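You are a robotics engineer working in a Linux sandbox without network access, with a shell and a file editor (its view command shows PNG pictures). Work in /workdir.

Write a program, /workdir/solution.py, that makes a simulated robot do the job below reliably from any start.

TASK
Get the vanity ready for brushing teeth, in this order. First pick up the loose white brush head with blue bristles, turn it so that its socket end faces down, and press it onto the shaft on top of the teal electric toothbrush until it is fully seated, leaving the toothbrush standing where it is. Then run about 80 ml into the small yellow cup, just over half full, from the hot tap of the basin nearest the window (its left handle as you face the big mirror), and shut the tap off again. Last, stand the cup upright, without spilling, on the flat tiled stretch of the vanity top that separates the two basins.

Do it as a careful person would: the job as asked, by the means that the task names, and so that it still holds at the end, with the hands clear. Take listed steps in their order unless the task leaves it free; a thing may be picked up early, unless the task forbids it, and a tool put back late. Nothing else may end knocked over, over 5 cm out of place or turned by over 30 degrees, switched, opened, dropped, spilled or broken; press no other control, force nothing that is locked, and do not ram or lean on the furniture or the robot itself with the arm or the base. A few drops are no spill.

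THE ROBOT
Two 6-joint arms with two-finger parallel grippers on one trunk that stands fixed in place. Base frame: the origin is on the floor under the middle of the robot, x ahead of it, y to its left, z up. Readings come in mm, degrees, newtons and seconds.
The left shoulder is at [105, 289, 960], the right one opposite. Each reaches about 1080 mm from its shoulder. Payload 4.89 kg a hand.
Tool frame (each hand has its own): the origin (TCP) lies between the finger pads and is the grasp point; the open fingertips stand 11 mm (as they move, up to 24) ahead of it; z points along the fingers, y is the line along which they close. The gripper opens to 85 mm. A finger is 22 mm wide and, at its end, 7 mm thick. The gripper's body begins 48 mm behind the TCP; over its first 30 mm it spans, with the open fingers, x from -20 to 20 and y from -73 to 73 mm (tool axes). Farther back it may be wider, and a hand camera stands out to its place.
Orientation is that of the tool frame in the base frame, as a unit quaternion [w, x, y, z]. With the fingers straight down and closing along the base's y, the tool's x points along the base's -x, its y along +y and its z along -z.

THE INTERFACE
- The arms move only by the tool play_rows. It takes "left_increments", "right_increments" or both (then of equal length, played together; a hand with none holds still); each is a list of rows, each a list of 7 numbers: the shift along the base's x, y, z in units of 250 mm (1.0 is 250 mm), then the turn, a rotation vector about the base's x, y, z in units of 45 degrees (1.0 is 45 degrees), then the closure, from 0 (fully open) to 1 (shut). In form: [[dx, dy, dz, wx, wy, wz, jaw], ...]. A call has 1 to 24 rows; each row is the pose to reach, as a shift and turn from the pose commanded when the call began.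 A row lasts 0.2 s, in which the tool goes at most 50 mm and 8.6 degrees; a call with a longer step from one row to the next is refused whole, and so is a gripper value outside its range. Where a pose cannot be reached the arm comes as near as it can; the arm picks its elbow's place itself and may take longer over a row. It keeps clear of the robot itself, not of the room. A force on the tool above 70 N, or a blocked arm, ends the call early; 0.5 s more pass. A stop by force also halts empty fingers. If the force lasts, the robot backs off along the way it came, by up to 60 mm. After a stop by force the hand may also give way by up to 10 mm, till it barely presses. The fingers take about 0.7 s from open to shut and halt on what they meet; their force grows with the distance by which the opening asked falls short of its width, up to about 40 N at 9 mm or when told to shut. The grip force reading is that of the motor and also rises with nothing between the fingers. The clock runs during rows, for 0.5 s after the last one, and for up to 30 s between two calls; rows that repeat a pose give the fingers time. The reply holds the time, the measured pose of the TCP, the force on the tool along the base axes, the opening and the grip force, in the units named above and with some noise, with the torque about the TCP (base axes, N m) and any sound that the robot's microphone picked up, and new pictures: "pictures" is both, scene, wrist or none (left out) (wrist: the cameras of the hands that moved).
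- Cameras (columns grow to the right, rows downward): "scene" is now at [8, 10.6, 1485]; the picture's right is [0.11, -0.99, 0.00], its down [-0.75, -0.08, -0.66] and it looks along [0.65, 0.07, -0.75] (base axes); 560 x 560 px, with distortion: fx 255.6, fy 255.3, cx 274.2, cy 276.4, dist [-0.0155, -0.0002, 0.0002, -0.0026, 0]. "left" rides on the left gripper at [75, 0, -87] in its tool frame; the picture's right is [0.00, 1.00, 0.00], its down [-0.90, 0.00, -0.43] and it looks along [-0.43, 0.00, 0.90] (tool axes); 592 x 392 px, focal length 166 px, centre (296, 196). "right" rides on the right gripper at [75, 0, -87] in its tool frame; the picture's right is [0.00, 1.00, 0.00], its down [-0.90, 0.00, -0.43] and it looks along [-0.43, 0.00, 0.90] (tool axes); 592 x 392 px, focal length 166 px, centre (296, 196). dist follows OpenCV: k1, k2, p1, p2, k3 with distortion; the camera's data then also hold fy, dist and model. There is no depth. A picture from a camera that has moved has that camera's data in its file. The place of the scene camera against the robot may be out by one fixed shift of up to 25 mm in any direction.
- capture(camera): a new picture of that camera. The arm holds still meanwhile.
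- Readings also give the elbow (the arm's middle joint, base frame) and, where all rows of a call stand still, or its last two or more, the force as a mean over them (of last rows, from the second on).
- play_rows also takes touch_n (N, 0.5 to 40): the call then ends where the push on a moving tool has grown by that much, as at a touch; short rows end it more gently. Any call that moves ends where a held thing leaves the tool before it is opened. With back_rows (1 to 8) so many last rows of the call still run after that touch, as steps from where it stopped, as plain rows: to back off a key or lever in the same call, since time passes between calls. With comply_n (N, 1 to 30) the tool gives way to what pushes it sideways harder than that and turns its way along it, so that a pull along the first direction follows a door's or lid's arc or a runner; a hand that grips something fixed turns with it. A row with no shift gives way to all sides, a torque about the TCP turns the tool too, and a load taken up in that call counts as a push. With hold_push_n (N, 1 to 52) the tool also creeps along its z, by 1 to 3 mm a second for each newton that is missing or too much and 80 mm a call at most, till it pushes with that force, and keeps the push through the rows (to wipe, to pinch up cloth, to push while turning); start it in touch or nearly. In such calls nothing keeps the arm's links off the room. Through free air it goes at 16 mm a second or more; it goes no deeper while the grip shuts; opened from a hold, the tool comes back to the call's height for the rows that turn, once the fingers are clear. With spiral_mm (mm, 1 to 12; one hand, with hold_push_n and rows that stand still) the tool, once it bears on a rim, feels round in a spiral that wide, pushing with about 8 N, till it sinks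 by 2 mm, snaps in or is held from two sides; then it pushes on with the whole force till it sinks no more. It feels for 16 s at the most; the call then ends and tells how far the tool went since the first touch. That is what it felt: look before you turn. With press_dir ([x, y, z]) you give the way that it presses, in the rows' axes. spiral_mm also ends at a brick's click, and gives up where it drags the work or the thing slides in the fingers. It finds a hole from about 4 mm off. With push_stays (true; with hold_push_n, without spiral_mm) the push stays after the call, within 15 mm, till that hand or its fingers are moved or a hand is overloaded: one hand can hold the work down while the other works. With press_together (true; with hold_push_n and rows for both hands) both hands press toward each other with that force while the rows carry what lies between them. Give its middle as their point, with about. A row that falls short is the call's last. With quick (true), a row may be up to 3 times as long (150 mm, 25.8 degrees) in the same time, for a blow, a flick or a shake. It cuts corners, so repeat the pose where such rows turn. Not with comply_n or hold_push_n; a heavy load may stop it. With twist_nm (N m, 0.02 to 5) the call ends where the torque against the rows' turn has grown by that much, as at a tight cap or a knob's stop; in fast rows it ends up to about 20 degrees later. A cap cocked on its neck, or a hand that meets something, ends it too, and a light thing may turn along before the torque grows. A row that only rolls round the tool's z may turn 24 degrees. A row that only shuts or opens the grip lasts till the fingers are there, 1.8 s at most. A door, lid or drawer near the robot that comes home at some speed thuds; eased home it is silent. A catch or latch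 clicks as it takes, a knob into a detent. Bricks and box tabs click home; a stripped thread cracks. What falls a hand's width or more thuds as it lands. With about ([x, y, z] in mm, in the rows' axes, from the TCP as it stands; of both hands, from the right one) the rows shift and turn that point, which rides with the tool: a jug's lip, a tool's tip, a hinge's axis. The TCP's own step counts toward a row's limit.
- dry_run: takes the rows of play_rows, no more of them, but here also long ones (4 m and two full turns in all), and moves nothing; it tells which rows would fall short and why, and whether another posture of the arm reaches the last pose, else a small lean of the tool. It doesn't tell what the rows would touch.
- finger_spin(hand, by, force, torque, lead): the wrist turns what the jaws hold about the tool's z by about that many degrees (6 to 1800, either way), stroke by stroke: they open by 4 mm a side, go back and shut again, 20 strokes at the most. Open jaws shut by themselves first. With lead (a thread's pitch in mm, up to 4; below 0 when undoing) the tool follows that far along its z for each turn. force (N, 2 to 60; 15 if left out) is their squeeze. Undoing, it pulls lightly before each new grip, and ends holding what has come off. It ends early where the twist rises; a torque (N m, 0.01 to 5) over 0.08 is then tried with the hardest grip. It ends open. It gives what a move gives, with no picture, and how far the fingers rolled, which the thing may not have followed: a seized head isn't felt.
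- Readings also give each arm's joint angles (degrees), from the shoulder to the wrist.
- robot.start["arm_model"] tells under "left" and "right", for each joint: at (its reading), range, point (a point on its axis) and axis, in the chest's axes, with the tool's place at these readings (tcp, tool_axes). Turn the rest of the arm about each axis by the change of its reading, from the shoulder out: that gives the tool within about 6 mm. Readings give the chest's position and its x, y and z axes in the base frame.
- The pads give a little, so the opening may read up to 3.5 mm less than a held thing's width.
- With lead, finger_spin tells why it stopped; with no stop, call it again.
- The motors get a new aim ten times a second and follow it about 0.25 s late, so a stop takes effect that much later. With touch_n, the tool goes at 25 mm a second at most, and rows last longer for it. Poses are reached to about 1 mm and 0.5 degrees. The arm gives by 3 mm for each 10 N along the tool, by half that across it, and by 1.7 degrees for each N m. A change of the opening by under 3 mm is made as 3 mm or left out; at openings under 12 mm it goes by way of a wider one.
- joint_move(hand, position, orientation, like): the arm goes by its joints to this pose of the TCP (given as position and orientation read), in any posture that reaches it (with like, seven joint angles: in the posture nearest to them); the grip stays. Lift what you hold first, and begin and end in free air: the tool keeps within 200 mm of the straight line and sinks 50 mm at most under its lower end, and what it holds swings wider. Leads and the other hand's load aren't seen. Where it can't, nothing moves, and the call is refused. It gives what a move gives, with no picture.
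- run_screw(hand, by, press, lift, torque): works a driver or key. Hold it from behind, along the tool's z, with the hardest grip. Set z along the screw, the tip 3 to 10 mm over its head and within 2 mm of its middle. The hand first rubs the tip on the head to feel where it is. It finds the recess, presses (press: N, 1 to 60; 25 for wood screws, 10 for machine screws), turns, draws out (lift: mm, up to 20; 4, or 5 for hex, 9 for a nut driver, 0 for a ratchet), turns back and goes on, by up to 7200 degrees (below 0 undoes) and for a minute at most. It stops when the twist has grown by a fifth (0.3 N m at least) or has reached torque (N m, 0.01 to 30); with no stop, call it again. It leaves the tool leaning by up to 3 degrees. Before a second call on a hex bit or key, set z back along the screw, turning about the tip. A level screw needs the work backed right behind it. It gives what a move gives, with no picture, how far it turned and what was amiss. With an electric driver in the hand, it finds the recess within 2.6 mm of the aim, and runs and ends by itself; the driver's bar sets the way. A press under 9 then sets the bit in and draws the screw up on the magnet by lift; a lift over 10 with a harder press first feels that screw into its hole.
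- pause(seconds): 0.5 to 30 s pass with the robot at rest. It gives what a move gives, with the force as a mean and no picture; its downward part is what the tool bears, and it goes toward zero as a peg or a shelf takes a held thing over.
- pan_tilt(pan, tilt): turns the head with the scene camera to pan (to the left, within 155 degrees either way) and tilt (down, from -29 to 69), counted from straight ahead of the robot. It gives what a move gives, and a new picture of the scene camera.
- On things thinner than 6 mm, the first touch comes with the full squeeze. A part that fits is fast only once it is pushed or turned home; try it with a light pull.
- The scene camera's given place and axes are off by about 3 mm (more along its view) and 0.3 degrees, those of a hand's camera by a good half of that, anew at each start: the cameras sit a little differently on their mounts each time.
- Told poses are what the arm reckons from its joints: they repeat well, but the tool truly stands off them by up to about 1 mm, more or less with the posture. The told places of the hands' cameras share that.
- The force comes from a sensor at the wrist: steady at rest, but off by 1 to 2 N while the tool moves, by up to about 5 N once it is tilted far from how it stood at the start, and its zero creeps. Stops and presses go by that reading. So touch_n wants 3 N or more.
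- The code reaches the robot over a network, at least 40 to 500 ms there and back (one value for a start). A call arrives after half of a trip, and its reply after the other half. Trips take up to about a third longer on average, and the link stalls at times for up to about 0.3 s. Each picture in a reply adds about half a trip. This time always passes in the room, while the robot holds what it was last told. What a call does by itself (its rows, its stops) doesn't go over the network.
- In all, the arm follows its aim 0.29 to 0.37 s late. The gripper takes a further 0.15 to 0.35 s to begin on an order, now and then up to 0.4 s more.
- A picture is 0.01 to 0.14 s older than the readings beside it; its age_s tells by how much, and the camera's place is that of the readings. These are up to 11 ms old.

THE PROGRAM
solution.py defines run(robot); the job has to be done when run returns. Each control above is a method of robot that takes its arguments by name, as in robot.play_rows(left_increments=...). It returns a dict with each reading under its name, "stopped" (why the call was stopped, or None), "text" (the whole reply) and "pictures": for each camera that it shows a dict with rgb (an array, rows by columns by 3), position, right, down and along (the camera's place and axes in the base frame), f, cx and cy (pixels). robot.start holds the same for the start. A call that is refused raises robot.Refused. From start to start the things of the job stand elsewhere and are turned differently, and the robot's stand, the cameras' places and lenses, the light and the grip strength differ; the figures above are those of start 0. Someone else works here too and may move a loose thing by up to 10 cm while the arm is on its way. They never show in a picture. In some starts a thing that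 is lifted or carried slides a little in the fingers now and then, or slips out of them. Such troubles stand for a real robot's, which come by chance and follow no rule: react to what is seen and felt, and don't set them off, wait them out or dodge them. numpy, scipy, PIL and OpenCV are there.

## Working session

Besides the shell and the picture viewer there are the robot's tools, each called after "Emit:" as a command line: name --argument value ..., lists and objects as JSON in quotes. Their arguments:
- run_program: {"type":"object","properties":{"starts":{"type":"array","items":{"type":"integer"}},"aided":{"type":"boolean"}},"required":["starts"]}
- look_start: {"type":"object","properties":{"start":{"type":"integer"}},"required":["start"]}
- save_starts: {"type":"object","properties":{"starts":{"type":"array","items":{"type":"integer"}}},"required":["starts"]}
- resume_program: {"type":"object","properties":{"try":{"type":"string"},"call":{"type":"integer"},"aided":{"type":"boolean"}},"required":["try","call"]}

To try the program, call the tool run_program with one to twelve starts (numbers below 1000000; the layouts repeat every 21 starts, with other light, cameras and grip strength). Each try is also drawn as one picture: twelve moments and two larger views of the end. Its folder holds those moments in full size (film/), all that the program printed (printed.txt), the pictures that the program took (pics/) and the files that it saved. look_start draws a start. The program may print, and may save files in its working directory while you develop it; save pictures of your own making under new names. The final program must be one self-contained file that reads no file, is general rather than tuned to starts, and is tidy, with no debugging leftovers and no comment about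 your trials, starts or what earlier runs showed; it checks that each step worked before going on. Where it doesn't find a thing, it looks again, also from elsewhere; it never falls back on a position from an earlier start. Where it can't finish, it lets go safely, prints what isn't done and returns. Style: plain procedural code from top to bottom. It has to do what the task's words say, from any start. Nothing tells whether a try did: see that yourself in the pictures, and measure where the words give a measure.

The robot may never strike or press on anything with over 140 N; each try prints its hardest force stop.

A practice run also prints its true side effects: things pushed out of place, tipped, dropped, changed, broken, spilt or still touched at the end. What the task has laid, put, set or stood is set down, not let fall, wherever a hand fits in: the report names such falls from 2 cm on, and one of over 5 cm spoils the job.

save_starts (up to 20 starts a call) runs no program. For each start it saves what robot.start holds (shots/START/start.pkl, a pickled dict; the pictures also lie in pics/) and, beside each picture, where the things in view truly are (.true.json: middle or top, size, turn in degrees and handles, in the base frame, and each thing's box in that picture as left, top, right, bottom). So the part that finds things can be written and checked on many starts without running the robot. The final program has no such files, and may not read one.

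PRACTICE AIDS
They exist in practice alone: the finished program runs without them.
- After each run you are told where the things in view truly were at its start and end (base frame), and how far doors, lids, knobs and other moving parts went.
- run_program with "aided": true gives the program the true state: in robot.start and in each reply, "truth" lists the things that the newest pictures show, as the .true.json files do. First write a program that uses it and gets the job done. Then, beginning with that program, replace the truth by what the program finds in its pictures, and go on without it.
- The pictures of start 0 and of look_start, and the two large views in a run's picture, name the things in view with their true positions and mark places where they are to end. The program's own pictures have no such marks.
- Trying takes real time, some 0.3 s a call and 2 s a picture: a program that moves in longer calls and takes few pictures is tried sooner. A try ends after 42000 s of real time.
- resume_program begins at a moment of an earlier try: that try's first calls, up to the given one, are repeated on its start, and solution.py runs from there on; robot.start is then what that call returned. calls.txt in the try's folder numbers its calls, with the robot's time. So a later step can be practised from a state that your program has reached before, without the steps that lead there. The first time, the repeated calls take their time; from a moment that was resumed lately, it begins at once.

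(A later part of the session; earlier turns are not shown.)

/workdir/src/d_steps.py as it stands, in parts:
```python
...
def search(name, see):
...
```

```bash
cd /workdir && ls runs/046_start902447/film runs/046_start902447/pics | head -120; cat dev/dbg.sh; cat build.py
```

```text
runs/046_start902447/film:
00_0s.png
01_24s.png
02_47s.png
03_65s.png
04_90s.png
05_113s.png
06_142s.png
07_181s.png
08_226s.png
09_269s.png
10_336s.png
11_402s.png

runs/046_start902447/pics:
000_left.json
000_left.png
000_right.json
000_right.png
000_scene.json
000_scene.png
005_left.json
005_left.png
008_left.json
008_left.png
010_left.json
010_left.png
011_right.json
011_right.png
015_left.json
015_left.png
018_left.json
018_left.png
021_left.json
021_left.png
033_right.json
033_right.png
036_right.json
036_right.png
038_right.json
038_right.png
040_right.json
040_right.png
044_left.json
044_left.png
062_right.json
062_right.png
065_right.json
065_right.png
067_right.json
067_right.png
069_right.json
069_right.png
072_right.json
072_right.png
077_right.json
077_right.png
079_right.json
079_right.png
081_right.json
081_right.png
084_right.json
084_right.png
088_right.json
088_right.png
093_right.json
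093_right.png
098_right.json
098_right.png
103_right.json
103_right.png
105_right.json
105_right.png
114_left.json
114_left.png
116_left.json
116_left.png
119_left.json
119_left.png
121_left.json
121_left.png
123_left.json
123_left.png
126_left.json
126_left.png
128_left.json
128_left.png
132_left.json
132_left.png
134_left.json
134_left.png
145_right.json
145_right.png
149_right.json
149_right.png
151_right.json
151_right.png
153_right.json
153_right.png
155_right.json
155_right.png
159_left.json
159_left.png
178_right.json
178_right.png
181_left.json
181_left.png
184_left.json
184_left.png
186_left.json
186_left.png
188_left.json
188_left.png
191_left.json
191_left.png
202_left.json
202_left.png
207_left.json
207_left.png
209_left.json
#!/bin/bash
# usage: dbg.sh run start [pattern]
grep -E "${3:-.}" /workdir/runs/$1_start$2/debug.txt | grep -v "steer\|room\|  teal\|  yellow" | sed 's/np.float64//g; s/stopped in row.*asked; the commanded pose[^[]*//' | sed -E 's/([0-9]\.[0-9]{2})[0-9]+/\1/g' | cut -c1-170
import sys,re
s=''.join(open(f'/workdir/src/{n}.py').read() for n in ('a_base','b_move','c_vision','d_steps'))
if len(sys.argv)>1 and sys.argv[1]=='final':
    s=''.join(l for l in s.splitlines(True) if '# DEBUG' not in l)
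else:
    s+='''

np.set_printoptions(precision=1, suppress=True, linewidth=200)
def log(*a):
    with open('debug.txt', 'a') as f: print(state['reply']['time'], *a, file=f)
'''
    for extra in sys.argv[1:]: s+=open(extra).read()
open('/workdir/solution.py','w').write(s)
compile(s,'solution.py','exec')
```

```bash
cd /workdir && cat dev/mont.py; python - <<'E'
from PIL import Image
fs=['02_47s','03_65s','04_90s','05_113s']
im=Image.new('RGB',(1400,1400))
for i,f in enumerate(fs):
    a=Image.open(f'runs/046_start902447/film/{f}.png'); print(a.size)
    w,h=a.size
    a=a.crop((0,int(h*.2),int(w*.6),int(h*.8))).resize((700,700),Image.LANCZOS)
    im.paste(a,((i%2)*700,(i//2)*700))
im.save('/tmp/f902447.png')
E
```

```text
import sys,glob
from PIL import Image
def mont(files,out,cols=2,sc=1.5,crop=None):
    ims=[Image.open(f).convert('RGB') for f in files]
    if crop: ims=[i.crop(crop) for i in ims]
    ims=[i.resize((int(i.width*sc),int(i.height*sc)),Image.BICUBIC) for i in ims]
    w=max(i.width for i in ims);h=max(i.height for i in ims)
    M=Image.new('RGB',(w*cols,h*((len(ims)+cols-1)//cols)))
    for k,i in enumerate(ims): M.paste(i,((k%cols)*w,(k//cols)*h))
    M.save(out)
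if __name__=='__main__':
    out,cols,sc=sys.argv[1],int(sys.argv[2]),float(sys.argv[3]); a=sys.argv[4:]; crop=None
    if a[0].startswith('crop='): crop=tuple(map(int,a[0][5:].split(','))); a=a[1:]
    mont(a,out,cols,sc,crop)
(640, 400)
(640, 400)
(640, 400)
(640, 400)
```

View /tmp/f902447.png

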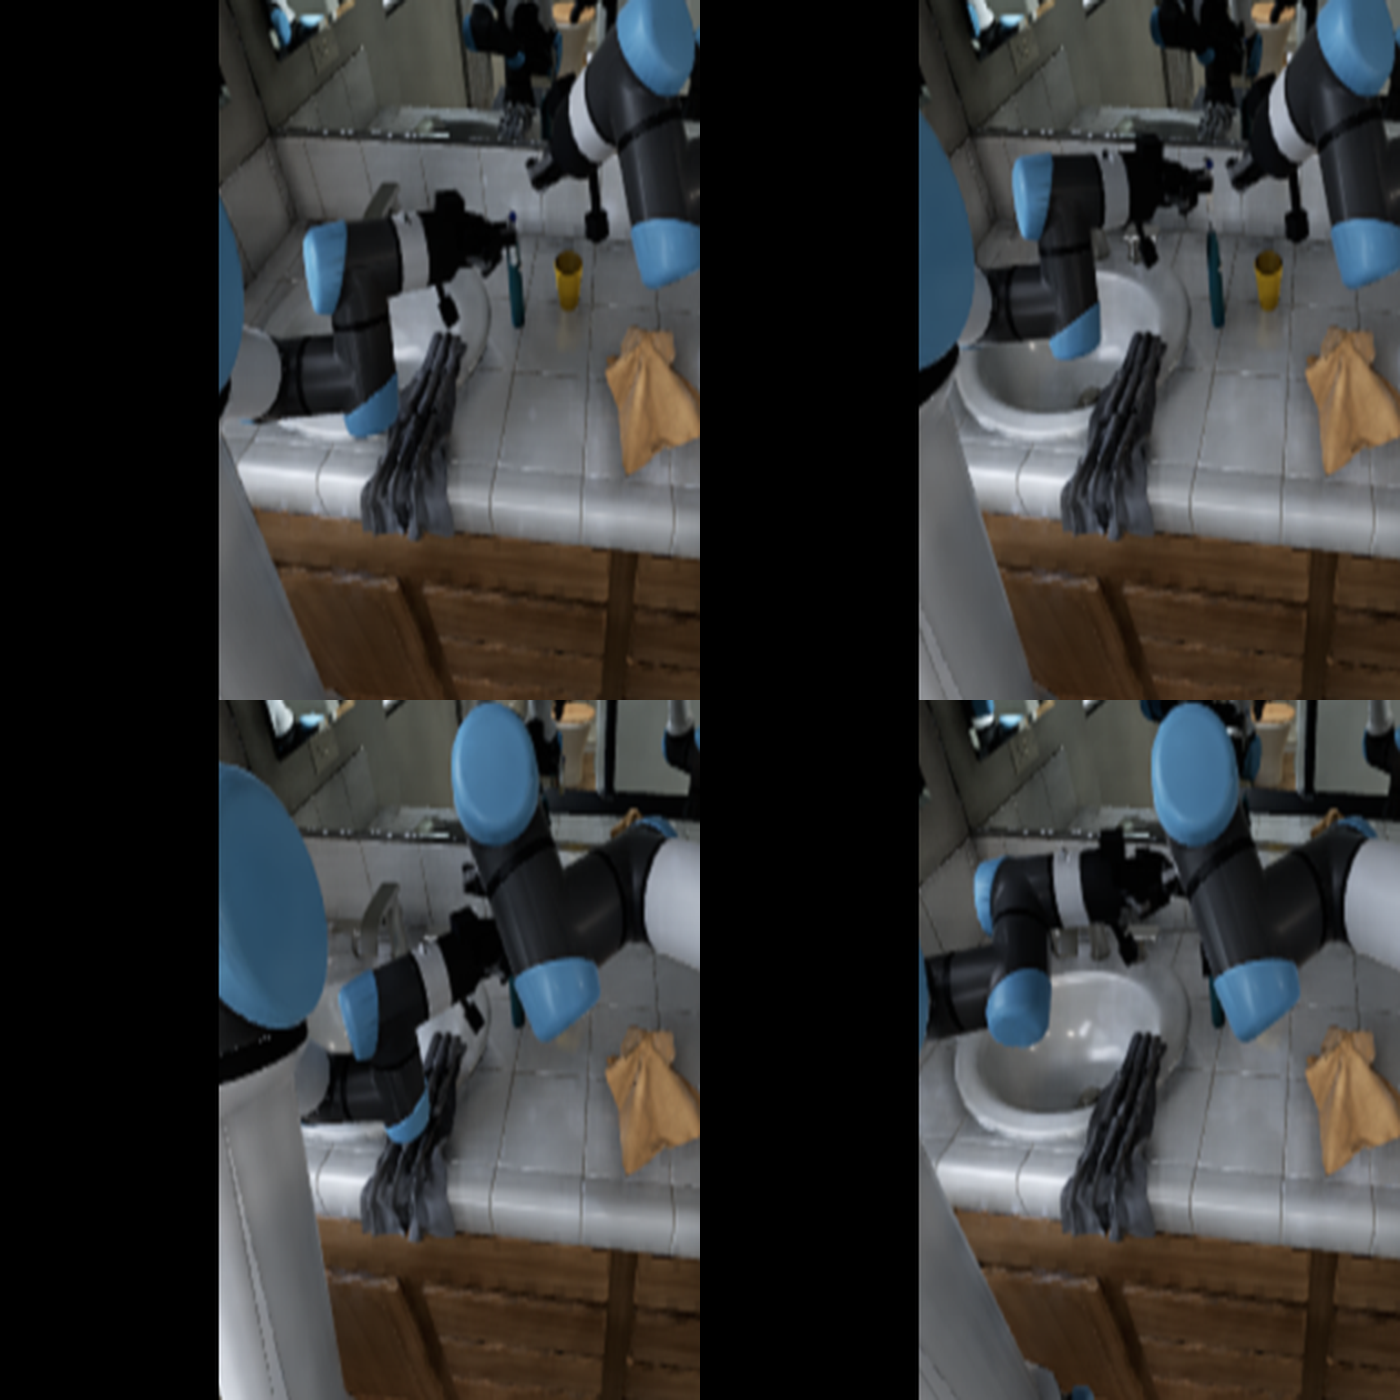

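```bash
cd /workdir && cat runs/044_start308/printed.txt; sed -n 30,70p runs/044_start308/calls.txt | tr '\n' ';'; echo; cat runs/045_start308/debug.txt | sed 's/np.float64//g' | cut -c1-200 | sed -n 1,110p
```

```text
Trouble: stopped in row 5 (left hand): the held thing left the tool; the commanded pose is now the measured one
Trouble: the socket did not find the shaft
The cup holds about 82 ml.
Done.
30 46.8 s capture;31 47.9 s play_rows;32 48.1 s capture;33 49.9 s play_rows;34 51.9 s play_rows;35 53.4 s play_rows;36 55.4 s play_rows;37 58.8 s play_rows;38 61.2 s play_rows;39 61.4 s capture;40 64.1 s play_rows;41 64.2 s capture;42 65.9 s play_rows;43 66.0 s capture;44 67.8 s play_rows;45 68.0 s capture;46 70.3 s play_rows;47 70.5 s capture;48 73.2 s play_rows;49 73.3 s capture;50 75.1 s play_rows;51 75.2 s capture;52 78.0 s play_rows;53 78.1 s capture;54 83.1 s play_rows;55 84.1 s play_rows;56 84.2 s capture;57 86.0 s play_rows;58 86.1 s capture;59 88.2 s play_rows;60 91.1 s play_rows;61 92.2 s play_rows;62 94.7 s play_rows;63 96.7 s play_rows;64 98.3 s play_rows;65 104.5 s play_rows;66 105.9 s play_rows;67 109.5 s play_rows;68 109.6 s capture;69 110.8 s play_rows;70 110.9 s capture;
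6.6 TRUE {'centre': [700.0, 195.0, 996.0], 'yaw': -11.0, 'tilt': 0, 'foot_top_z': [913.0, 1079.0]}
6.6 TRUE {'centre': [565.0, 187.0, 920.0], 'yaw': 90.0, 'tilt': 90, 'foot_top_z': [912.0, 928.0]}
6.6 vanity [669.3 511.3   0.3] 0.52 []
10.8    teal [692.9 191.7] 0.89
10.8    yellow [753.   82.9] 0.94
10.8 TRUE {'centre': [700.0, 195.0, 996.0], 'yaw': -11.0, 'tilt': 0, 'foot_top_z': [913.0, 1079.0]}
10.8 TRUE {'centre': [565.0, 187.0, 920.0], 'yaw': 90.0, 'tilt': 90, 'foot_top_z': [912.0, 928.0]}
12.6    teal [701.  193.1] 0.87
12.6    yellow [756.6  82.8] 0.95
12.6 TRUE {'centre': [700.0, 195.0, 996.0], 'yaw': -11.0, 'tilt': 0, 'foot_top_z': [913.0, 1079.0]}
12.6 TRUE {'centre': [697.0, 179.0, 1013.0], 'handles': [[697.0, 178.0, 1013.0]], 'moves': 'slides', 'axis': [0.19, 0.98, 0.0], 'now': -0.0, 'shut_open': [0.0, 2.0]}
12.6 TRUE {'centre': [565.0, 187.0, 920.0], 'yaw': 90.0, 'tilt': 90, 'foot_top_z': [912.0, 928.0]}
12.6 fingers [(0.9741800802652588), (0.5388510054317363), (0.9192474913000581)]
12.6    yellow [745.5  73.4] 0.85
12.6 TRUE {'centre': [700.0, 195.0, 996.0], 'yaw': -11.0, 'tilt': 0, 'foot_top_z': [913.0, 1079.0]}
12.6 TRUE {'centre': [697.0, 179.0, 1013.0], 'handles': [[697.0, 178.0, 1013.0]], 'moves': 'slides', 'axis': [0.19, 0.98, 0.0], 'now': -0.0, 'shut_open': [0.0, 2.0]}
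12.6 TRUE {'centre': [565.0, 187.0, 920.0], 'yaw': 90.0, 'tilt': 90, 'foot_top_z': [912.0, 928.0]}
12.6 clutter [123  13]
15.9    teal [694.5 191.1] 0.92
15.9    yellow [752.8  81.7] 0.94
15.9 TRUE {'centre': [700.0, 195.0, 996.0], 'yaw': -11.0, 'tilt': 0, 'foot_top_z': [913.0, 1079.0]}
15.9 TRUE {'centre': [565.0, 187.0, 920.0], 'yaw': 90.0, 'tilt': 90, 'foot_top_z': [912.0, 928.0]}
15.9 head [529.6 186.9 920.    0.5   0. ] 0.9 63 -10 True
15.9    room 18.8
15.9    head hold [529.6 186.9 920.    0.5   0. ] (42, 0, -15, 32)
19.0 TRUE {'centre': [700.0, 195.0, 996.0], 'yaw': -11.0, 'tilt': 0, 'foot_top_z': [913.0, 1079.0]}
19.0 TRUE {'centre': [565.0, 187.0, 920.0], 'yaw': 90.0, 'tilt': 90, 'foot_top_z': [912.0, 928.0]}
19.0 head again [530.4 189.1 920.   -0.8   0. ] 0.99
20.9 TRUE {'centre': [700.0, 195.0, 996.0], 'yaw': -11.0, 'tilt': 0, 'foot_top_z': [913.0, 1079.0]}
20.9 TRUE {'centre': [565.0, 187.0, 920.0], 'yaw': 90.0, 'tilt': 90, 'foot_top_z': [912.0, 928.0]}
20.9 head again [530.8 189.2 920.   -0.9   0. ] 0.99
25.4 stop left stopped in row 11 (left hand): the force on the tool changed by as much as was asked; the commanded pose now lies on the row's line, as far along as t [577.8 188.4 938.1] [0.6, 0.5, 1.5
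25.4    touched -0.8272727272727707 -0.9292293270654
31.1    grip head 14.1 36.9
32.7    room 27.6
32.7    way 28 28 574 [20.  5.] 1262.0
39.8    teal [698.3 192.6] 0.94
39.8    yellow [751.9  80. ] 0.97
39.8 TRUE {'centre': [700.0, 195.0, 996.0], 'yaw': -11.0, 'tilt': 0, 'foot_top_z': [913.0, 1079.0]}
39.8 TRUE {'centre': [565.0, 187.0, 940.0], 'yaw': 87.0, 'tilt': 90, 'foot_top_z': [932.0, 948.0]}
39.8 TRUE {'centre': [697.0, 179.0, 1013.0], 'handles': [[697.0, 178.0, 1013.0]], 'moves': 'slides', 'axis': [0.19, 0.98, 0.0], 'now': -0.0, 'shut_open': [0.0, 2.0]}
39.8    way 61 18 474 [11. 20.] 1115.0
44.3    teal [698.2 192.5] 0.95
44.3    yellow [751.9  80.1] 0.97
44.3 TRUE {'centre': [700.0, 195.0, 996.0], 'yaw': -11.0, 'tilt': 0, 'foot_top_z': [913.0, 1079.0]}
44.3 TRUE {'centre': [629.0, 173.0, 1100.0], 'yaw': -40.0, 'tilt': 0, 'foot_top_z': [1064.0, 1135.0]}
44.3 TRUE {'centre': [697.0, 179.0, 1013.0], 'handles': [[697.0, 178.0, 1013.0]], 'moves': 'slides', 'axis': [0.19, 0.98, 0.0], 'now': -0.0, 'shut_open': [0.0, 2.0]}
44.3    brush edges [0.3 0.1] 2.17 0
46.4    yellow [752.   80.1] 0.97
46.4 TRUE {'centre': [700.0, 195.0, 996.0], 'yaw': -11.0, 'tilt': 0, 'foot_top_z': [913.0, 1079.0]}
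46.4 TRUE {'centre': [654.0, 149.0, 1050.0], 'yaw': -40.0, 'tilt': 0, 'foot_top_z': [1014.0, 1085.0]}
46.4    head edges [13 18] [(-1.48), (-0.87)]
46.4    sight 0.28 ((-1.001157482771249), (-0.8158923701713758), (-5.133073704291421))
47.6    yellow [752.1  80. ] 0.97
47.6 TRUE {'centre': [700.0, 195.0, 996.0], 'yaw': -11.0, 'tilt': 0, 'foot_top_z': [913.0, 1079.0]}
47.6 TRUE {'centre': [655.0, 149.0, 1055.0], 'yaw': -40.0, 'tilt': 0, 'foot_top_z': [1020.0, 1090.0]}
47.6    head edges [18 18] [(0.06), (0.61)]
47.6    sight 0.28 ((0.34448480720477004), (-0.053971589158721425), (0.13893610710745777))
49.5 stop left stopped in row 5 (left hand): the held thing left the tool; the commanded pose is now the measured one [ 642.1  163.7 1135.6] [1.9, -1.6, -0.7]
60.6    teal [698.6 192.5] 0.94
60.6    yellow [755.4  82.1] 0.96
60.6 TRUE {'centre': [700.0, 195.0, 996.0], 'yaw': -11.0, 'tilt': 0, 'foot_top_z': [913.0, 1079.0]}
60.6 TRUE {'centre': [759.0, 12.0, 920.0], 'yaw': -173.0, 'tilt': 90, 'foot_top_z': [912.0, 928.0]}
63.5    teal [693.9 190.1] 0.88
63.5    yellow [754.4  80.2] 0.95
63.5 TRUE {'centre': [700.0, 195.0, 996.0], 'yaw': -11.0, 'tilt': 0, 'foot_top_z': [913.0, 1079.0]}
63.5 TRUE {'centre': [759.0, 12.0, 920.0], 'yaw': -173.0, 'tilt': 90, 'foot_top_z': [912.0, 928.0]}
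63.5    bristles [841.9  10.7 777. ] 1.0 2
65.2    teal [695.8 191.6] 0.91
65.2    yellow [753.2  79.1] 0.94
65.2 TRUE {'centre': [700.0, 195.0, 996.0], 'yaw': -11.0, 'tilt': 0, 'foot_top_z': [913.0, 1079.0]}
65.2 TRUE {'centre': [759.0, 12.0, 920.0], 'yaw': -173.0, 'tilt': 90, 'foot_top_z': [912.0, 928.0]}
65.2    bristles [841.9  10.7 777. ] 1.0 3
67.2    teal [701.3 192.2] 0.86
67.2    yellow [757.9  79.8] 0.97
67.2 TRUE {'centre': [700.0, 195.0, 996.0], 'yaw': -11.0, 'tilt': 0, 'foot_top_z': [913.0, 1079.0]}
67.2 TRUE {'centre': [697.0, 179.0, 1013.0], 'handles': [[697.0, 178.0, 1013.0]], 'moves': 'slides', 'axis': [0.19, 0.98, 0.0], 'now': -0.0, 'shut_open': [0.0, 2.0]}
67.2 TRUE {'centre': [759.0, 12.0, 920.0], 'yaw': -173.0, 'tilt': 90, 'foot_top_z': [912.0, 928.0]}
67.2    bristles [841.9  10.7 777. ] 1.0 4
69.3    teal [701.1 192.8] 0.92
69.3    yellow [757.1  77.1] 0.94
69.3 TRUE {'centre': [700.0, 195.0, 996.0], 'yaw': -11.0, 'tilt': 0, 'foot_top_z': [913.0, 1079.0]}
69.3 TRUE {'centre': [759.0, 12.0, 920.0], 'yaw': -173.0, 'tilt': 90, 'foot_top_z': [912.0, 928.0]}
69.3    bristles [841.9  10.7 777. ] 1.0 5
72.4    teal [699.1 197.8] 0.89
72.4    yellow [757.4  82.4] 0.91
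72.4 TRUE {'centre': [700.0, 195.0, 996.0], 'yaw': -11.0, 'tilt': 0, 'foot_top_z': [913.0, 1079.0]}
72.4    bristles [841.9  10.7 777. ] 1.0 6
76.7    teal [696.1 187. ] 0.92
76.7    yellow [754.   75.2] 0.94
76.7 TRUE {'centre': [700.0, 195.0, 996.0], 'yaw': -11.0, 'tilt': 0, 'foot_top_z': [913.0, 1079.0]}
76.7 TRUE {'centre': [759.0, 12.0, 920.0], 'yaw': -173.0, 'tilt': 90, 'foot_top_z': [912.0, 928.0]}
76.7    bristles [841.9  10.7 777. ] 1.0 7
81.5    teal [697.3 199. ] 0.92
81.5    yellow [755.6  84.3] 0.75
81.5 TRUE {'centre': [700.0, 195.0, 996.0], 'yaw': -11.0, 'tilt': 0, 'foot_top_z': [913.0, 1079.0]}
81.5    bristles [841.9  10.7 777. ] 1.0 8
83.7    teal [697.9 204.5] 0.9
83.7    yellow [777.7  85.8] 0.54
83.7 TRUE {'centre': [700.0, 195.0, 996.0], 'yaw': -11.0, 'tilt': 0, 'foot_top_z': [913.0, 1079.0]}
83.7    bristles [841.9  10.7 777. ] 1.0 9
83.7    bristles [841.9  10.7 777. ] 1.0 9
83.7    way 35 31 712 [20. 20.] 1231.0
93.0 TRUE {'centre': [700.0, 195.0, 996.0], 'yaw': -11.0, 'tilt': 0, 'foot_top_z': [913.0, 1079.0]}
93.0 TRUE {'centre': [759.0, 12.0, 920.0], 'yaw': -173.0, 'tilt': 90, 'foot_top_z': [912.0, 928.0]}
94.8 TRUE {'centre': [700.0, 195.0, 996.0], 'yaw': -11.0, 'tilt': 0, 'foot_top_z': [913.0, 1079.0]}
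94.8 TRUE {'centre': [759.0, 12.0, 920.0], 'yaw': -173.0, 'tilt': 90, 'foot_top_z': [912.0, 928.0]}
97.6 TRUE {'centre': [700.0, 195.0, 996.0], 'yaw': -11.0, 'tilt': 0, 'foot_top_z': [913.0, 1079.0]}
97.6 TRUE {'centre': [759.0, 12.0, 920.0], 'yaw': -173.0, 'tilt': 90, 'foot_top_z': [912.0, 928.0]}
97.6    bristles [833.4 216.9 777. ] 1.0 3
```

```bash
cd /workdir && cat dev/x_true.py; grep -n "steer\|poke\|holder\|sank\|push\|sight " runs/045_start308/debug.txt | sed 's/np.float64//g' | cut -c1-200 | head -70; python build.py dev/x_true.py && echo built
```

```text
def true_of(name):
    for t in state["reply"].get("truth") or []:
        if name in t["name"]:
            return {k: v for k, v in t.items() if k not in ("box", "name", "size")}

_look = look
def look(hand="left"):
    r = state["robot"].capture(camera=hand)
    state["truth"] = r.get("truth")
    view = prepared(r["pictures"][hand])
    view["position"] -= state[hand]["camera_aside"] * measured(hand)[1][:, 1]
    if "vanity" in world:
        found = {"brush": see_brush(view), "cup": see_standing_cup(view)}
        view["found"] = {name: place for name, place in found.items() if place is not None}
        world.update(view["found"])
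    for t in state["truth"] or []:
        if WATCH in t["name"]:
            log("TRUE", {k: v for k, v in t.items() if k not in ("box", "name", "size", "boxes")})
    return view

WATCH = "toothbrush"
def run(robot):
    begin(robot)
    survey_vanity()
    persist(fit_head)
53:46.4    sight 0.28 ((-1.001157482771249), (-0.8158923701713758), (-5.133073704291421))
58:47.6    sight 0.28 ((0.34448480720477004), (-0.053971589158721425), (0.13893610710745777))
267:250.6    sight 0.47 ((-1.2156788060587682), (-0.4187114193006932), (-6.692331831718938))
272:251.9    sight 0.47 ((0.3280144544939016), (-1.2810500802554412), (0.06479741038338792))
279:255.8    holder -1.6601884205387138 [698.3 192.  913. ] [46.9 -0.  32.5] 75.0
280:257.0    steer [ 1.   0.8 -0. ]
281:258.0    steer [-0.   0.8 -0. ]
282:259.0    steer [-0.  -0.7 -0. ]
283:260.0    steer [-0.  -0.6 -0. ]
284:260.9    steer [-0.   0.7 -0. ]
285:261.9    steer [-0.2 -0.4 -0. ]
286:262.9    steer [-0.1 -0.4 -0. ]
287:263.9    steer [ 0.9  0.9 -0. ]
288:264.9    steer [-0.1 -0.4 -0. ]
289:265.9    steer [-0.  -0.3 -0. ]
291:268.9    poke [0. 0. 0.] [-0.4 -0.9 -4.9] -0.9 [2.3, -1.8, 0.4]
292:269.9    push 1127.7 [2.6, -2.1, 4.3] []
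293:270.9    push 1127.6 [0.7, -2.0, 13.1] []
294:270.9    sank -0.023077866252606327
295:272.5    steer [ 0.7 -0.4 -0. ]
296:273.5    steer [ 0.6 -0.5 -0. ]
297:274.4    steer [-0.4  0.7 -0. ]
298:275.4    steer [-0.5 -0.5 -0. ]
299:276.4    steer [ 0.5 -0.6 -0. ]
300:277.4    steer [-0.5  0.7 -0. ]
301:278.4    steer [ 0.6 -0.4 -0. ]
302:279.3    steer [-0.4 -0.3 -0. ]
303:280.3    steer [-0.4 -0.3 -0. ]
304:281.3    steer [ 0.5  0.6 -0. ]
306:285.2    poke [ 0.9 -0.9  0. ] [ 0.7 -0.9 -5. ] -0.7 [2.5, -1.8, -0.1]
307:286.2    push 1127.6 [2.9, -1.6, 4.4] []
308:287.2    push 1127.5 [2.8, -2.3, 11.9] []
309:288.2    push 1127.4 [1.8, -2.7, 18.0] []
310:288.2    sank 0.0008203498562124878
311:290.0    steer [-1.9  1.4 -0. ]
312:290.9    steer [-0.7  0.6 -0. ]
313:291.9    steer [ 0.3  0.5 -0. ]
314:292.9    steer [ 0.3 -0.3 -0. ]
315:293.9    steer [-0.6  0.6 -0. ]
316:294.9    steer [ 0.1 -0.7 -0. ]
317:295.8    steer [ 0.1  0.6 -0. ]
318:296.8    steer [-0.5 -0.6 -0. ]
319:297.8    steer [ 0.3  0.6 -0. ]
320:298.8    steer [ 0.3 -0.7 -0. ]
322:303.4    poke [-0.9  0.9  0. ] [ -0.3   0.7 -10.5] -0.9 [2.3, -1.8, -0.9]
323:304.4    push 1122.0 [2.4, -1.6, 4.3] []
324:305.4    push 1119.2 [1.9, -1.8, 2.3] []
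325:306.4    push 1117.5 [2.4, -1.8, 5.2] []
326:307.3    push 1116.5 [2.9, -1.3, 7.9] []
327:308.3    push 1115.6 [3.3, -1.3, 11.3] []
328:308.3    sank 6.3642847396079105
329:309.3    push 1111.9 [2.3, -1.5, 8.6] ['heard: snap']
330:310.3    push 1111.5 [3.3, -1.8, 12.9] []
built
```

Emit:
run_program --starts '[902447]' --aided true

```text
start 902447: the program ran to its end; ended at 195 s after 135 calls; force stops 0; side effects: none; picture: runs/047_start902447/film.png
truly, at the start (base frame, mm): electric toothbrush middle [700.0, 195.0, 996.0], turned -11.0 degrees; rinse cup middle [757.0, 83.0, 948.0], turned -162.0 degrees; vanity top top [670.0, -60.0, 913.0], turned 0.0 degrees; orange cleaning cloth middle [577.0, -101.0, 945.0], its own corners [[544.0, -234.0, 916.0], [692.0, -111.0, 916.0], [634.0, -11.0, 916.0], [444.0, -50.0, 916.0]], 57% lying open; grey cleaning cloth middle [479.0, 337.0, 926.0], its own corners [[375.0, 253.0, 867.0], [620.0, 289.0, 933.0], [617.0, 368.0, 895.0], [363.0, 414.0, 874.0]], 36% lying open; worn toothbrush head middle [565.0, 187.0, 920.0], turned 90.0 degrees
truly, at the end (base frame, mm): electric toothbrush middle [700.0, 192.0, 996.0], turned -10.0 degrees; rinse cup middle [757.0, 83.0, 948.0], turned -162.0 degrees; vanity top top [670.0, -60.0, 913.0], turned 0.0 degrees; worn toothbrush head middle [699.0, 190.0, 1098.0], turned -28.0 degrees; electric toothbrush start button middle [697.0, 177.0, 1013.0], slid to -0.0 (shut 0.0, open 2.0); grey cleaning cloth middle [479.0, 337.0, 926.0], its own corners [[375.0, 253.0, 867.0], [620.0, 289.0, 933.0], [617.0, 368.0, 895.0], [363.0, 414.0, 874.0]], 36% lying open; window side cold tap middle [838.0, 424.0, 959.0], turned to 0.0 degrees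 (shut 0.0, open 80.0); orange cleaning cloth middle [577.0, -101.0, 945.0], its own corners [[544.0, -234.0, 916.0], [692.0, -111.0, 916.0], [634.0, -11.0, 916.0], [444.0, -50.0, 916.0]], 57% lying open; window side drain stopper middle [635.0, 515.0, 801.0], slid to 0.0 (shut 0.0, open 8.0)
truly, parts that move: window side cold tap turns from 0 (shut) to 80 (open) degrees: 0 at the start, 0 to 0 on the way, 0 at the end; window side hot tap turns from 0 (shut) to 80 (open) degrees: 0 at the start, 0 to 0 on the way, 0 at the end; electric toothbrush start button slides from 0 (shut) to 2 (open) mm: -0 at the start, -0 to -0 on the way, -0 at the end; window side drain stopper slides from 0 (shut) to 8 (open) mm: 0 at the start, 0 to 0 on the way, 0 at the end; window side top vanity drawer slides from 0 (shut) to 350 (open) mm: 0 at the start, 0 to 0 on the way, 0 at the end; window side drain lift rod slides from 0 (shut) to 24 (open) mm: -0 at the start, -0 to -0 on the way, -0 at the end
Trouble: the socket did not find the shaft
Trouble: the socket did not find the shaft
Trouble: the socket did not find the shaft
Trouble: the socket did not find the shaft
Trouble: the socket did not find the shaft
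```

```bash
cd /workdir && python build.py final && grep -v "  teal\|  yellow\|room\|handles" runs/047_start902447/debug.txt | sed 's/np.float64//g; s/stopped in row.*asked; the commanded pose[^[]*//' | sed -E 's/([0-9]\.[0-9]{2})[0-9]+/\1/g' | cut -c1-170 | sed -n 10,220p
```

```text
13.9 TRUE {'centre': [565.0, 187.0, 920.0], 'yaw': 90.0, 'tilt': 90, 'foot_top_z': [912.0, 928.0]}
13.9 clutter [121  12]
17.9 TRUE {'centre': [700.0, 195.0, 996.0], 'yaw': -11.0, 'tilt': 0, 'foot_top_z': [913.0, 1079.0]}
17.9 TRUE {'centre': [565.0, 187.0, 920.0], 'yaw': 90.0, 'tilt': 90, 'foot_top_z': [912.0, 928.0]}
17.9 head [527.5 192.7 920.   -3.4   0. ] 0.91 61 -8 True
17.9    head hold [527.5 192.7 920.   -3.4   0. ] (42, 0, -15, 32)
21.6 TRUE {'centre': [700.0, 195.0, 996.0], 'yaw': -11.0, 'tilt': 0, 'foot_top_z': [913.0, 1079.0]}
21.6 TRUE {'centre': [565.0, 187.0, 920.0], 'yaw': 90.0, 'tilt': 90, 'foot_top_z': [912.0, 928.0]}
21.6 head again [527.  190.8 920.   -1.3   0. ] 0.99
23.8 TRUE {'centre': [700.0, 195.0, 996.0], 'yaw': -11.0, 'tilt': 0, 'foot_top_z': [913.0, 1079.0]}
23.8 TRUE {'centre': [565.0, 187.0, 920.0], 'yaw': 90.0, 'tilt': 90, 'foot_top_z': [912.0, 928.0]}
23.8 head again [527.6 191.  920.   -2.3   0. ] 0.99
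29.4 stop left [574.4 189.1 938.7] [0.1, 0.6, 1.4]
29.4    touched -0.33 -0.32
35.3    grip head 14.0 35.9
37.0    way 33 18 467 [20. 20.] 1116.0
45.0 TRUE {'centre': [700.0, 195.0, 996.0], 'yaw': -11.0, 'tilt': 0, 'foot_top_z': [913.0, 1079.0]}
45.0 TRUE {'centre': [624.0, 175.0, 1102.0], 'yaw': -39.0, 'tilt': 0, 'foot_top_z': [1067.0, 1137.0]}
45.0    way 2 2 20 [20. 20.] 1112.0
46.5 TRUE {'centre': [700.0, 195.0, 996.0], 'yaw': -11.0, 'tilt': 0, 'foot_top_z': [913.0, 1079.0]}
46.5 TRUE {'centre': [627.0, 174.0, 1102.0], 'yaw': -39.0, 'tilt': 0, 'foot_top_z': [1067.0, 1137.0]}
46.5    brush edges [1.5 0.1] 2.0 0
49.0 TRUE {'centre': [700.0, 195.0, 996.0], 'yaw': -11.0, 'tilt': 0, 'foot_top_z': [913.0, 1079.0]}
49.0 TRUE {'centre': [651.0, 148.0, 1052.0], 'yaw': -39.0, 'tilt': 0, 'foot_top_z': [1017.0, 1087.0]}
49.0    head edges [11 18] [(-0.71), (0.48)]
49.0    sight 0.82 ((-0.23), (0.80), (-6.18))
50.6 TRUE {'centre': [700.0, 195.0, 996.0], 'yaw': -11.0, 'tilt': 0, 'foot_top_z': [913.0, 1079.0]}
50.6 TRUE {'centre': [652.0, 148.0, 1058.0], 'yaw': -39.0, 'tilt': 0, 'foot_top_z': [1023.0, 1094.0]}
50.6    head edges [18 18] [(-0.69), (0.38)]
50.6    sight 0.82 ((-0.12), (-0.21), (0.35))
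55.0 TRUE {'centre': [700.0, 195.0, 996.0], 'yaw': -11.0, 'tilt': 0, 'foot_top_z': [913.0, 1079.0]}
55.0 TRUE {'centre': [695.0, 190.0, 1130.0], 'yaw': -39.0, 'tilt': 0, 'foot_top_z': [1095.0, 1165.0]}
55.0    brush edges [-4.2 -4.9] 2.98 0
55.0    holder -4.53 [697.  191.3 913. ] [46.  -0.  32.7] 75.0
56.6    steer [ 3.3  3.  -0. ]
57.6    steer [ 0.5  0.6 -0. ]
58.7    steer [ 0.4  0.8 -0. ]
59.8    steer [ 0.4 -0.2 -0. ]
60.9    steer [-0.5 -0.3 -0. ]
62.0    steer [-0.5 -0.3 -0. ]
63.1    steer [ 0.5  0.8 -0. ]
64.2    steer [ 0.5 -0.4 -0. ]
65.3    steer [-0.3 -0.5 -0. ]
66.4    steer [-0.7  0.6 -0. ]
74.4 TRUE {'centre': [700.0, 195.0, 996.0], 'yaw': -11.0, 'tilt': 0, 'foot_top_z': [913.0, 1079.0]}
74.4 TRUE {'centre': [698.0, 192.0, 1140.0], 'yaw': -36.0, 'tilt': 0, 'foot_top_z': [1105.0, 1176.0]}
74.4    way 8 6 124 [20. 20.] 1154.0
76.8 TRUE {'centre': [700.0, 195.0, 996.0], 'yaw': -11.0, 'tilt': 0, 'foot_top_z': [913.0, 1079.0]}
76.8 TRUE {'centre': [626.0, 172.0, 1108.0], 'yaw': -36.0, 'tilt': 0, 'foot_top_z': [1073.0, 1144.0]}
76.8    brush edges [1.5 0.2] 1.94 0
79.3 TRUE {'centre': [700.0, 195.0, 996.0], 'yaw': -11.0, 'tilt': 0, 'foot_top_z': [913.0, 1079.0]}
79.3 TRUE {'centre': [652.0, 146.0, 1058.0], 'yaw': -36.0, 'tilt': 0, 'foot_top_z': [1023.0, 1093.0]}
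79.3    head edges [18 18] [(-0.52), (0.42)]
79.3    sight 0.97 ((-0.14), (0.56), (-0.00))
83.6 TRUE {'centre': [700.0, 195.0, 996.0], 'yaw': -11.0, 'tilt': 0, 'foot_top_z': [913.0, 1079.0]}
83.6 TRUE {'centre': [695.0, 188.0, 1130.0], 'yaw': -36.0, 'tilt': 0, 'foot_top_z': [1095.0, 1165.0]}
83.6    brush edges [-5.1 -5.7] 2.97 0
83.6    holder -5.45 [696.1 190.3 913. ] [46.  -0.  32.6] 75.0
85.2    steer [ 4.   3.6 -0. ]
86.3    steer [ 0.9  1.1 -0. ]
87.4    steer [ 0.   0.1 -0. ]
94.3 TRUE {'centre': [700.0, 194.0, 996.0], 'yaw': -11.0, 'tilt': 0, 'foot_top_z': [913.0, 1079.0]}
94.3 TRUE {'centre': [698.0, 191.0, 1140.0], 'yaw': -36.0, 'tilt': 0, 'foot_top_z': [1105.0, 1175.0]}
94.3    way 8 6 124 [20. 20.] 1154.0
96.7 TRUE {'centre': [700.0, 194.0, 996.0], 'yaw': -11.0, 'tilt': 0, 'foot_top_z': [913.0, 1079.0]}
96.7 TRUE {'centre': [627.0, 171.0, 1108.0], 'yaw': -36.0, 'tilt': 0, 'foot_top_z': [1073.0, 1144.0]}
96.7    brush edges [1.9 0.3] 1.98 0
99.1 TRUE {'centre': [700.0, 194.0, 996.0], 'yaw': -11.0, 'tilt': 0, 'foot_top_z': [913.0, 1079.0]}
99.1 TRUE {'centre': [652.0, 146.0, 1058.0], 'yaw': -36.0, 'tilt': 0, 'foot_top_z': [1023.0, 1094.0]}
99.1    head edges [18 18] [(-0.11), (0.7)]
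99.1    sight 1.07 ((0.36), (-0.25), (0.07))
103.2 TRUE {'centre': [700.0, 194.0, 996.0], 'yaw': -11.0, 'tilt': 0, 'foot_top_z': [913.0, 1079.0]}
103.2 TRUE {'centre': [695.0, 188.0, 1130.0], 'yaw': -32.0, 'tilt': 0, 'foot_top_z': [1095.0, 1165.0]}
103.2    brush edges [-4.5 -5.2] 3.32 0
103.2    holder -4.86 [696.6 190.1 913. ] [45.9 -0.  32.9] 75.0
104.8    steer [ 3.9  3.5 -0. ]
105.9    steer [ 0.5  1.1 -0. ]
107.0    steer [ 0.3  0.1 -0. ]
113.9 TRUE {'centre': [700.0, 194.0, 996.0], 'yaw': -11.0, 'tilt': 0, 'foot_top_z': [913.0, 1079.0]}
113.9 TRUE {'centre': [699.0, 191.0, 1140.0], 'yaw': -30.0, 'tilt': 1, 'foot_top_z': [1104.0, 1175.0]}
113.9    way 8 6 124 [20. 20.] 1154.0
116.3 TRUE {'centre': [700.0, 194.0, 996.0], 'yaw': -11.0, 'tilt': 0, 'foot_top_z': [913.0, 1079.0]}
116.3 TRUE {'centre': [627.0, 170.0, 1108.0], 'yaw': -30.0, 'tilt': 1, 'foot_top_z': [1073.0, 1143.0]}
116.3    brush edges [2.  0.6] 2.03 0
118.7 TRUE {'centre': [700.0, 194.0, 996.0], 'yaw': -11.0, 'tilt': 0, 'foot_top_z': [913.0, 1079.0]}
118.7 TRUE {'centre': [652.0, 144.0, 1058.0], 'yaw': -30.0, 'tilt': 1, 'foot_top_z': [1023.0, 1093.0]}
118.7    head edges [18 18] [(0.34), (1.14)]
118.7    sight 1.32 ((0.74), (-0.00), (-0.53))
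123.0 TRUE {'centre': [700.0, 194.0, 996.0], 'yaw': -11.0, 'tilt': 0, 'foot_top_z': [913.0, 1079.0]}
123.0 TRUE {'centre': [695.0, 187.0, 1130.0], 'yaw': -30.0, 'tilt': 1, 'foot_top_z': [1095.0, 1166.0]}
123.0    brush edges [-5.3 -5.9] 2.88 0
123.0    holder -5.57 [696.4 189.1 913. ] [46.2 -0.  33.8] 75.0
124.6    steer [ 4.3  3.5 -0. ]
125.7    steer [ 0.7  1.  -0. ]
126.8    steer [ 0.7  0.3 -0. ]
127.8    steer [-0.3 -0.1 -0. ]
134.8 TRUE {'centre': [700.0, 193.0, 996.0], 'yaw': -11.0, 'tilt': 0, 'foot_top_z': [913.0, 1079.0]}
134.8 TRUE {'centre': [699.0, 191.0, 1141.0], 'yaw': -30.0, 'tilt': 1, 'foot_top_z': [1105.0, 1176.0]}
134.8    way 8 6 124 [20. 20.] 1154.0
137.2 TRUE {'centre': [700.0, 193.0, 996.0], 'yaw': -11.0, 'tilt': 0, 'foot_top_z': [913.0, 1079.0]}
137.2 TRUE {'centre': [627.0, 170.0, 1108.0], 'yaw': -29.0, 'tilt': 1, 'foot_top_z': [1073.0, 1143.0]}
137.2    brush edges [1.8 0.4] 1.9 0
139.6 TRUE {'centre': [700.0, 193.0, 996.0], 'yaw': -11.0, 'tilt': 0, 'foot_top_z': [913.0, 1079.0]}
139.6 TRUE {'centre': [653.0, 144.0, 1058.0], 'yaw': -29.0, 'tilt': 1, 'foot_top_z': [1023.0, 1093.0]}
139.6    head edges [18 18] [(-0.68), (0.4)]
139.6    sight 1.05 ((-0.00), (-0.74), (0.30))
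143.7 TRUE {'centre': [700.0, 193.0, 996.0], 'yaw': -11.0, 'tilt': 0, 'foot_top_z': [913.0, 1079.0]}
143.7 TRUE {'centre': [695.0, 187.0, 1130.0], 'yaw': -29.0, 'tilt': 1, 'foot_top_z': [1095.0, 1165.0]}
143.7    brush edges [-4.6 -5.2] 2.86 0
143.7    holder -4.87 [696.8 189.1 913. ] [45.9 -0.  33.7] 75.0
145.3    steer [ 3.5  3.8 -0. ]
146.4    steer [ 0.7  0.5 -0. ]
147.5    steer [ 0.6  0.7 -0. ]
148.6    steer [-0.3 -0.5 -0. ]
149.7    steer [-0.1 -0.4 -0. ]
156.5 TRUE {'centre': [700.0, 192.0, 996.0], 'yaw': -11.0, 'tilt': 0, 'foot_top_z': [913.0, 1079.0]}
156.5 TRUE {'centre': [699.0, 191.0, 1140.0], 'yaw': -29.0, 'tilt': 1, 'foot_top_z': [1105.0, 1176.0]}
156.5    way 8 6 124 [20. 20.] 1154.0
159.0 TRUE {'centre': [700.0, 192.0, 996.0], 'yaw': -11.0, 'tilt': 0, 'foot_top_z': [913.0, 1079.0]}
159.0 TRUE {'centre': [627.0, 170.0, 1108.0], 'yaw': -29.0, 'tilt': 1, 'foot_top_z': [1072.0, 1143.0]}
159.0    brush edges [1.7 0.1] 1.89 0
161.4 TRUE {'centre': [700.0, 192.0, 996.0], 'yaw': -11.0, 'tilt': 0, 'foot_top_z': [913.0, 1079.0]}
161.4 TRUE {'centre': [652.0, 144.0, 1058.0], 'yaw': -29.0, 'tilt': 1, 'foot_top_z': [1023.0, 1093.0]}
161.4    head edges [18 18] [(-0.33), (0.63)]
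161.4    sight 1.03 ((0.32), (-0.93), (0.11))
165.7 TRUE {'centre': [700.0, 192.0, 996.0], 'yaw': -11.0, 'tilt': 0, 'foot_top_z': [913.0, 1079.0]}
165.7 TRUE {'centre': [695.0, 187.0, 1130.0], 'yaw': -29.0, 'tilt': 1, 'foot_top_z': [1095.0, 1165.0]}
165.7    brush edges [-4.5 -5.1] 2.84 0
165.7    holder -4.77 [697.  188.5 913. ] [45.7 -0.  34. ] 75.0
167.3    steer [ 3.3  3.1 -0. ]
168.4    steer [ 0.6  0.8 -0. ]
169.5    steer [ 0.6  0.9 -0. ]
170.6    steer [-0.2 -0.3 -0. ]
174.8 stop left [ 685.8  207.1 1120.6] [1.0, -0.1, -3.2]
174.8    poke [0. 0. 0.] [  0.1   0.3 -11.4] -5.0 [1.0, -0.1, -3.2]
175.9    push 1119.9 [1.6, -0.3, -0.1] []
177.0    push 1118.7 [1.9, 0.4, 4.1] []
178.1    push 1115.3 [1.7, -0.7, 1.1] []
179.2    push 1114.2 [2.0, -0.4, 5.3] []
180.3    push 1113.3 [2.1, -0.4, 10.0] []
180.3    sank 7.04
181.4    push 1112.6 [2.2, -0.6, 14.8] []
182.5    push 1111.7 [2.5, -0.1, 19.8] []
183.6    push 1107.7 [2.3, -0.1, 15.2] ['heard: snap']
184.7    push 1107.7 [2.0, -0.3, 21.5] []
190.5 TRUE {'centre': [700.0, 192.0, 996.0], 'yaw': -10.0, 'tilt': 0, 'foot_top_z': [913.0, 1079.0]}
190.5 TRUE {'centre': [699.0, 190.0, 1098.0], 'yaw': -28.0, 'tilt': 1, 'foot_top_z': [1063.0, 1134.0]}
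```

View /workdir/runs/047_start902447/film.png

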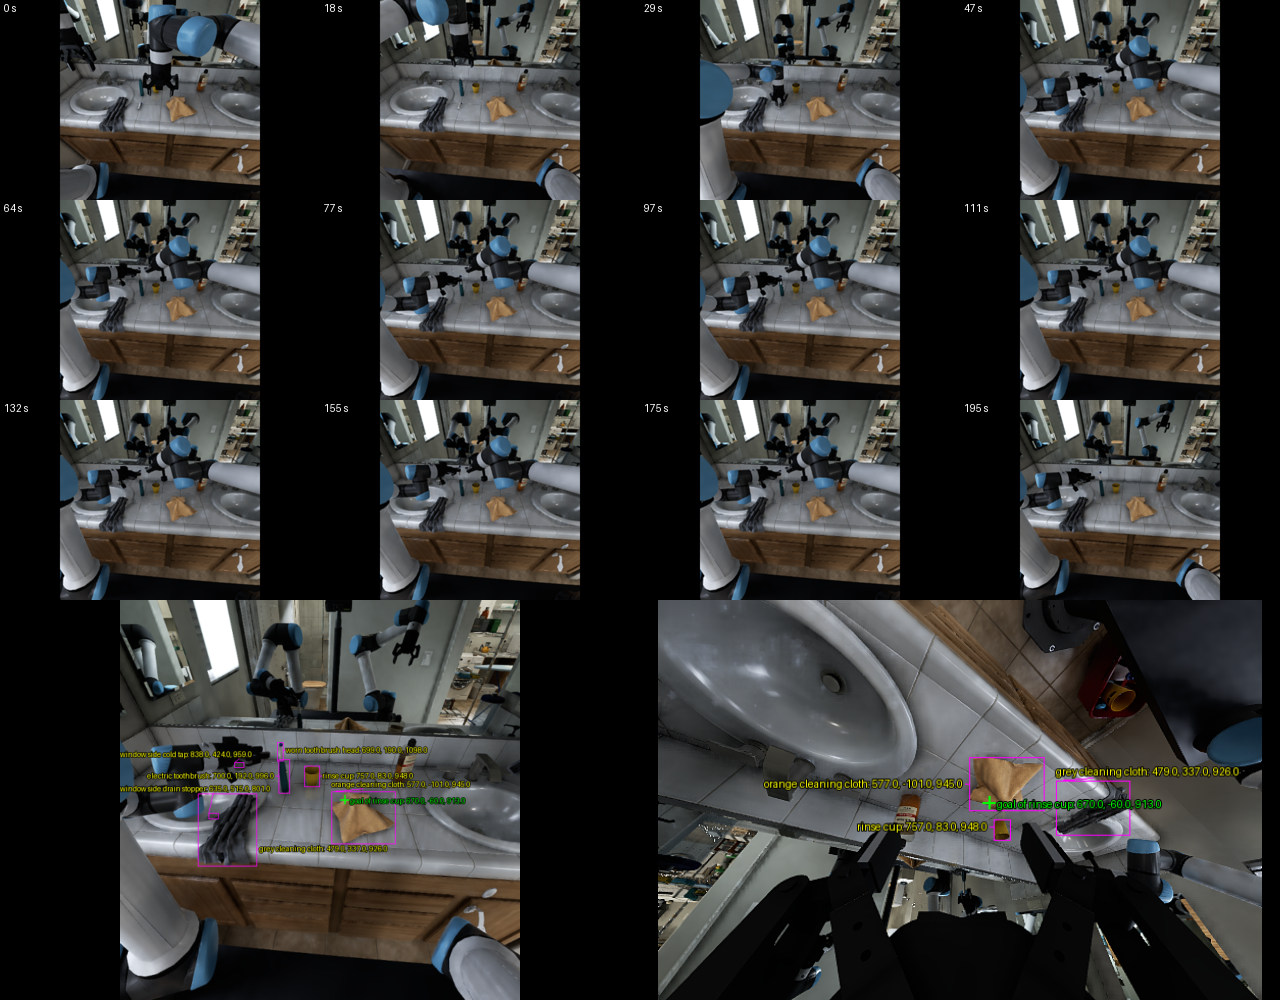

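```bash
cd /workdir && python - <<'E'
import glob,re
for f in sorted(glob.glob('runs/0[3-4]*/debug.txt')):
    L=open(f).read().replace('np.float64','').splitlines()
    out=[];h=None
    for l in L:
        m=re.search(r'holder (\S+) \[.*\] \[(.*)\] (\S+)',l)
        if m and m[1]!='None': h=float(m[1]); up=float(m[3]); out.append(f'| h={h:.1f} up={up:.0f}')
        m=re.search(r'poke \[.*?\] \[(.*?)\]',l)
        if m: out.append('z=%.1f'%float(m[1].split()[2]))
        m=re.search(r'sank (\S+)',l)
        if m: out.append('s%.0f'%float(m[1]))
    if out: print(f.split('/')[1],' '.join(out))
E
```

```text
030_start106 | h=2.3 up=80 z=-6.2 s7
031_start106 | h=2.3 up=75 z=-6.0 s2 z=-8.0 s4
032_start126 | h=1.4 up=75 z=-1.1 s10
032_start129 | h=4.8 up=75 z=-0.2 s0 z=-0.1 s-0 z=-0.1 s-0 z=-4.5 s6
032_start130 | h=9.4 up=75 z=-3.2 s6
032_start131 | h=4.3 up=80 z=-4.1 s6
032_start132 | h=3.9 up=75 z=-4.6 s7
032_start133 | h=2.9 up=75 z=-2.9 s6
032_start135 | h=1.9 up=75 z=-4.8 s6
032_start136 | h=-5.7 up=75 z=-10.3 s6
032_start137 | h=-0.1 up=75 z=-2.9 s9
032_start139 | h=2.7 up=75 z=0.9 s9
032_start140 | h=0.9 up=75 z=-6.1 s6
032_start15 | h=5.1 up=75 z=-3.8 s5
035_start217 | h=1.1 up=75 z=-6.4 s6
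036_start217 | h=1.1 up=75 z=-5.4 s7
037_start216 | h=1.0 up=75 z=-1.9 s0 z=-2.1 s-0 z=-2.0 s0 z=-8.3 s7
039_start200 | h=2.5 up=75 z=-3.9 s7
045_start308 | h=-1.7 up=75 z=-4.9 s-0 z=-5.0 s0 z=-10.5 s6
047_start902447 | h=-4.5 up=75 | h=-5.5 up=75 | h=-4.9 up=75 | h=-5.6 up=75 | h=-4.9 up=75 | h=-4.8 up=75 z=-11.4 s7
```

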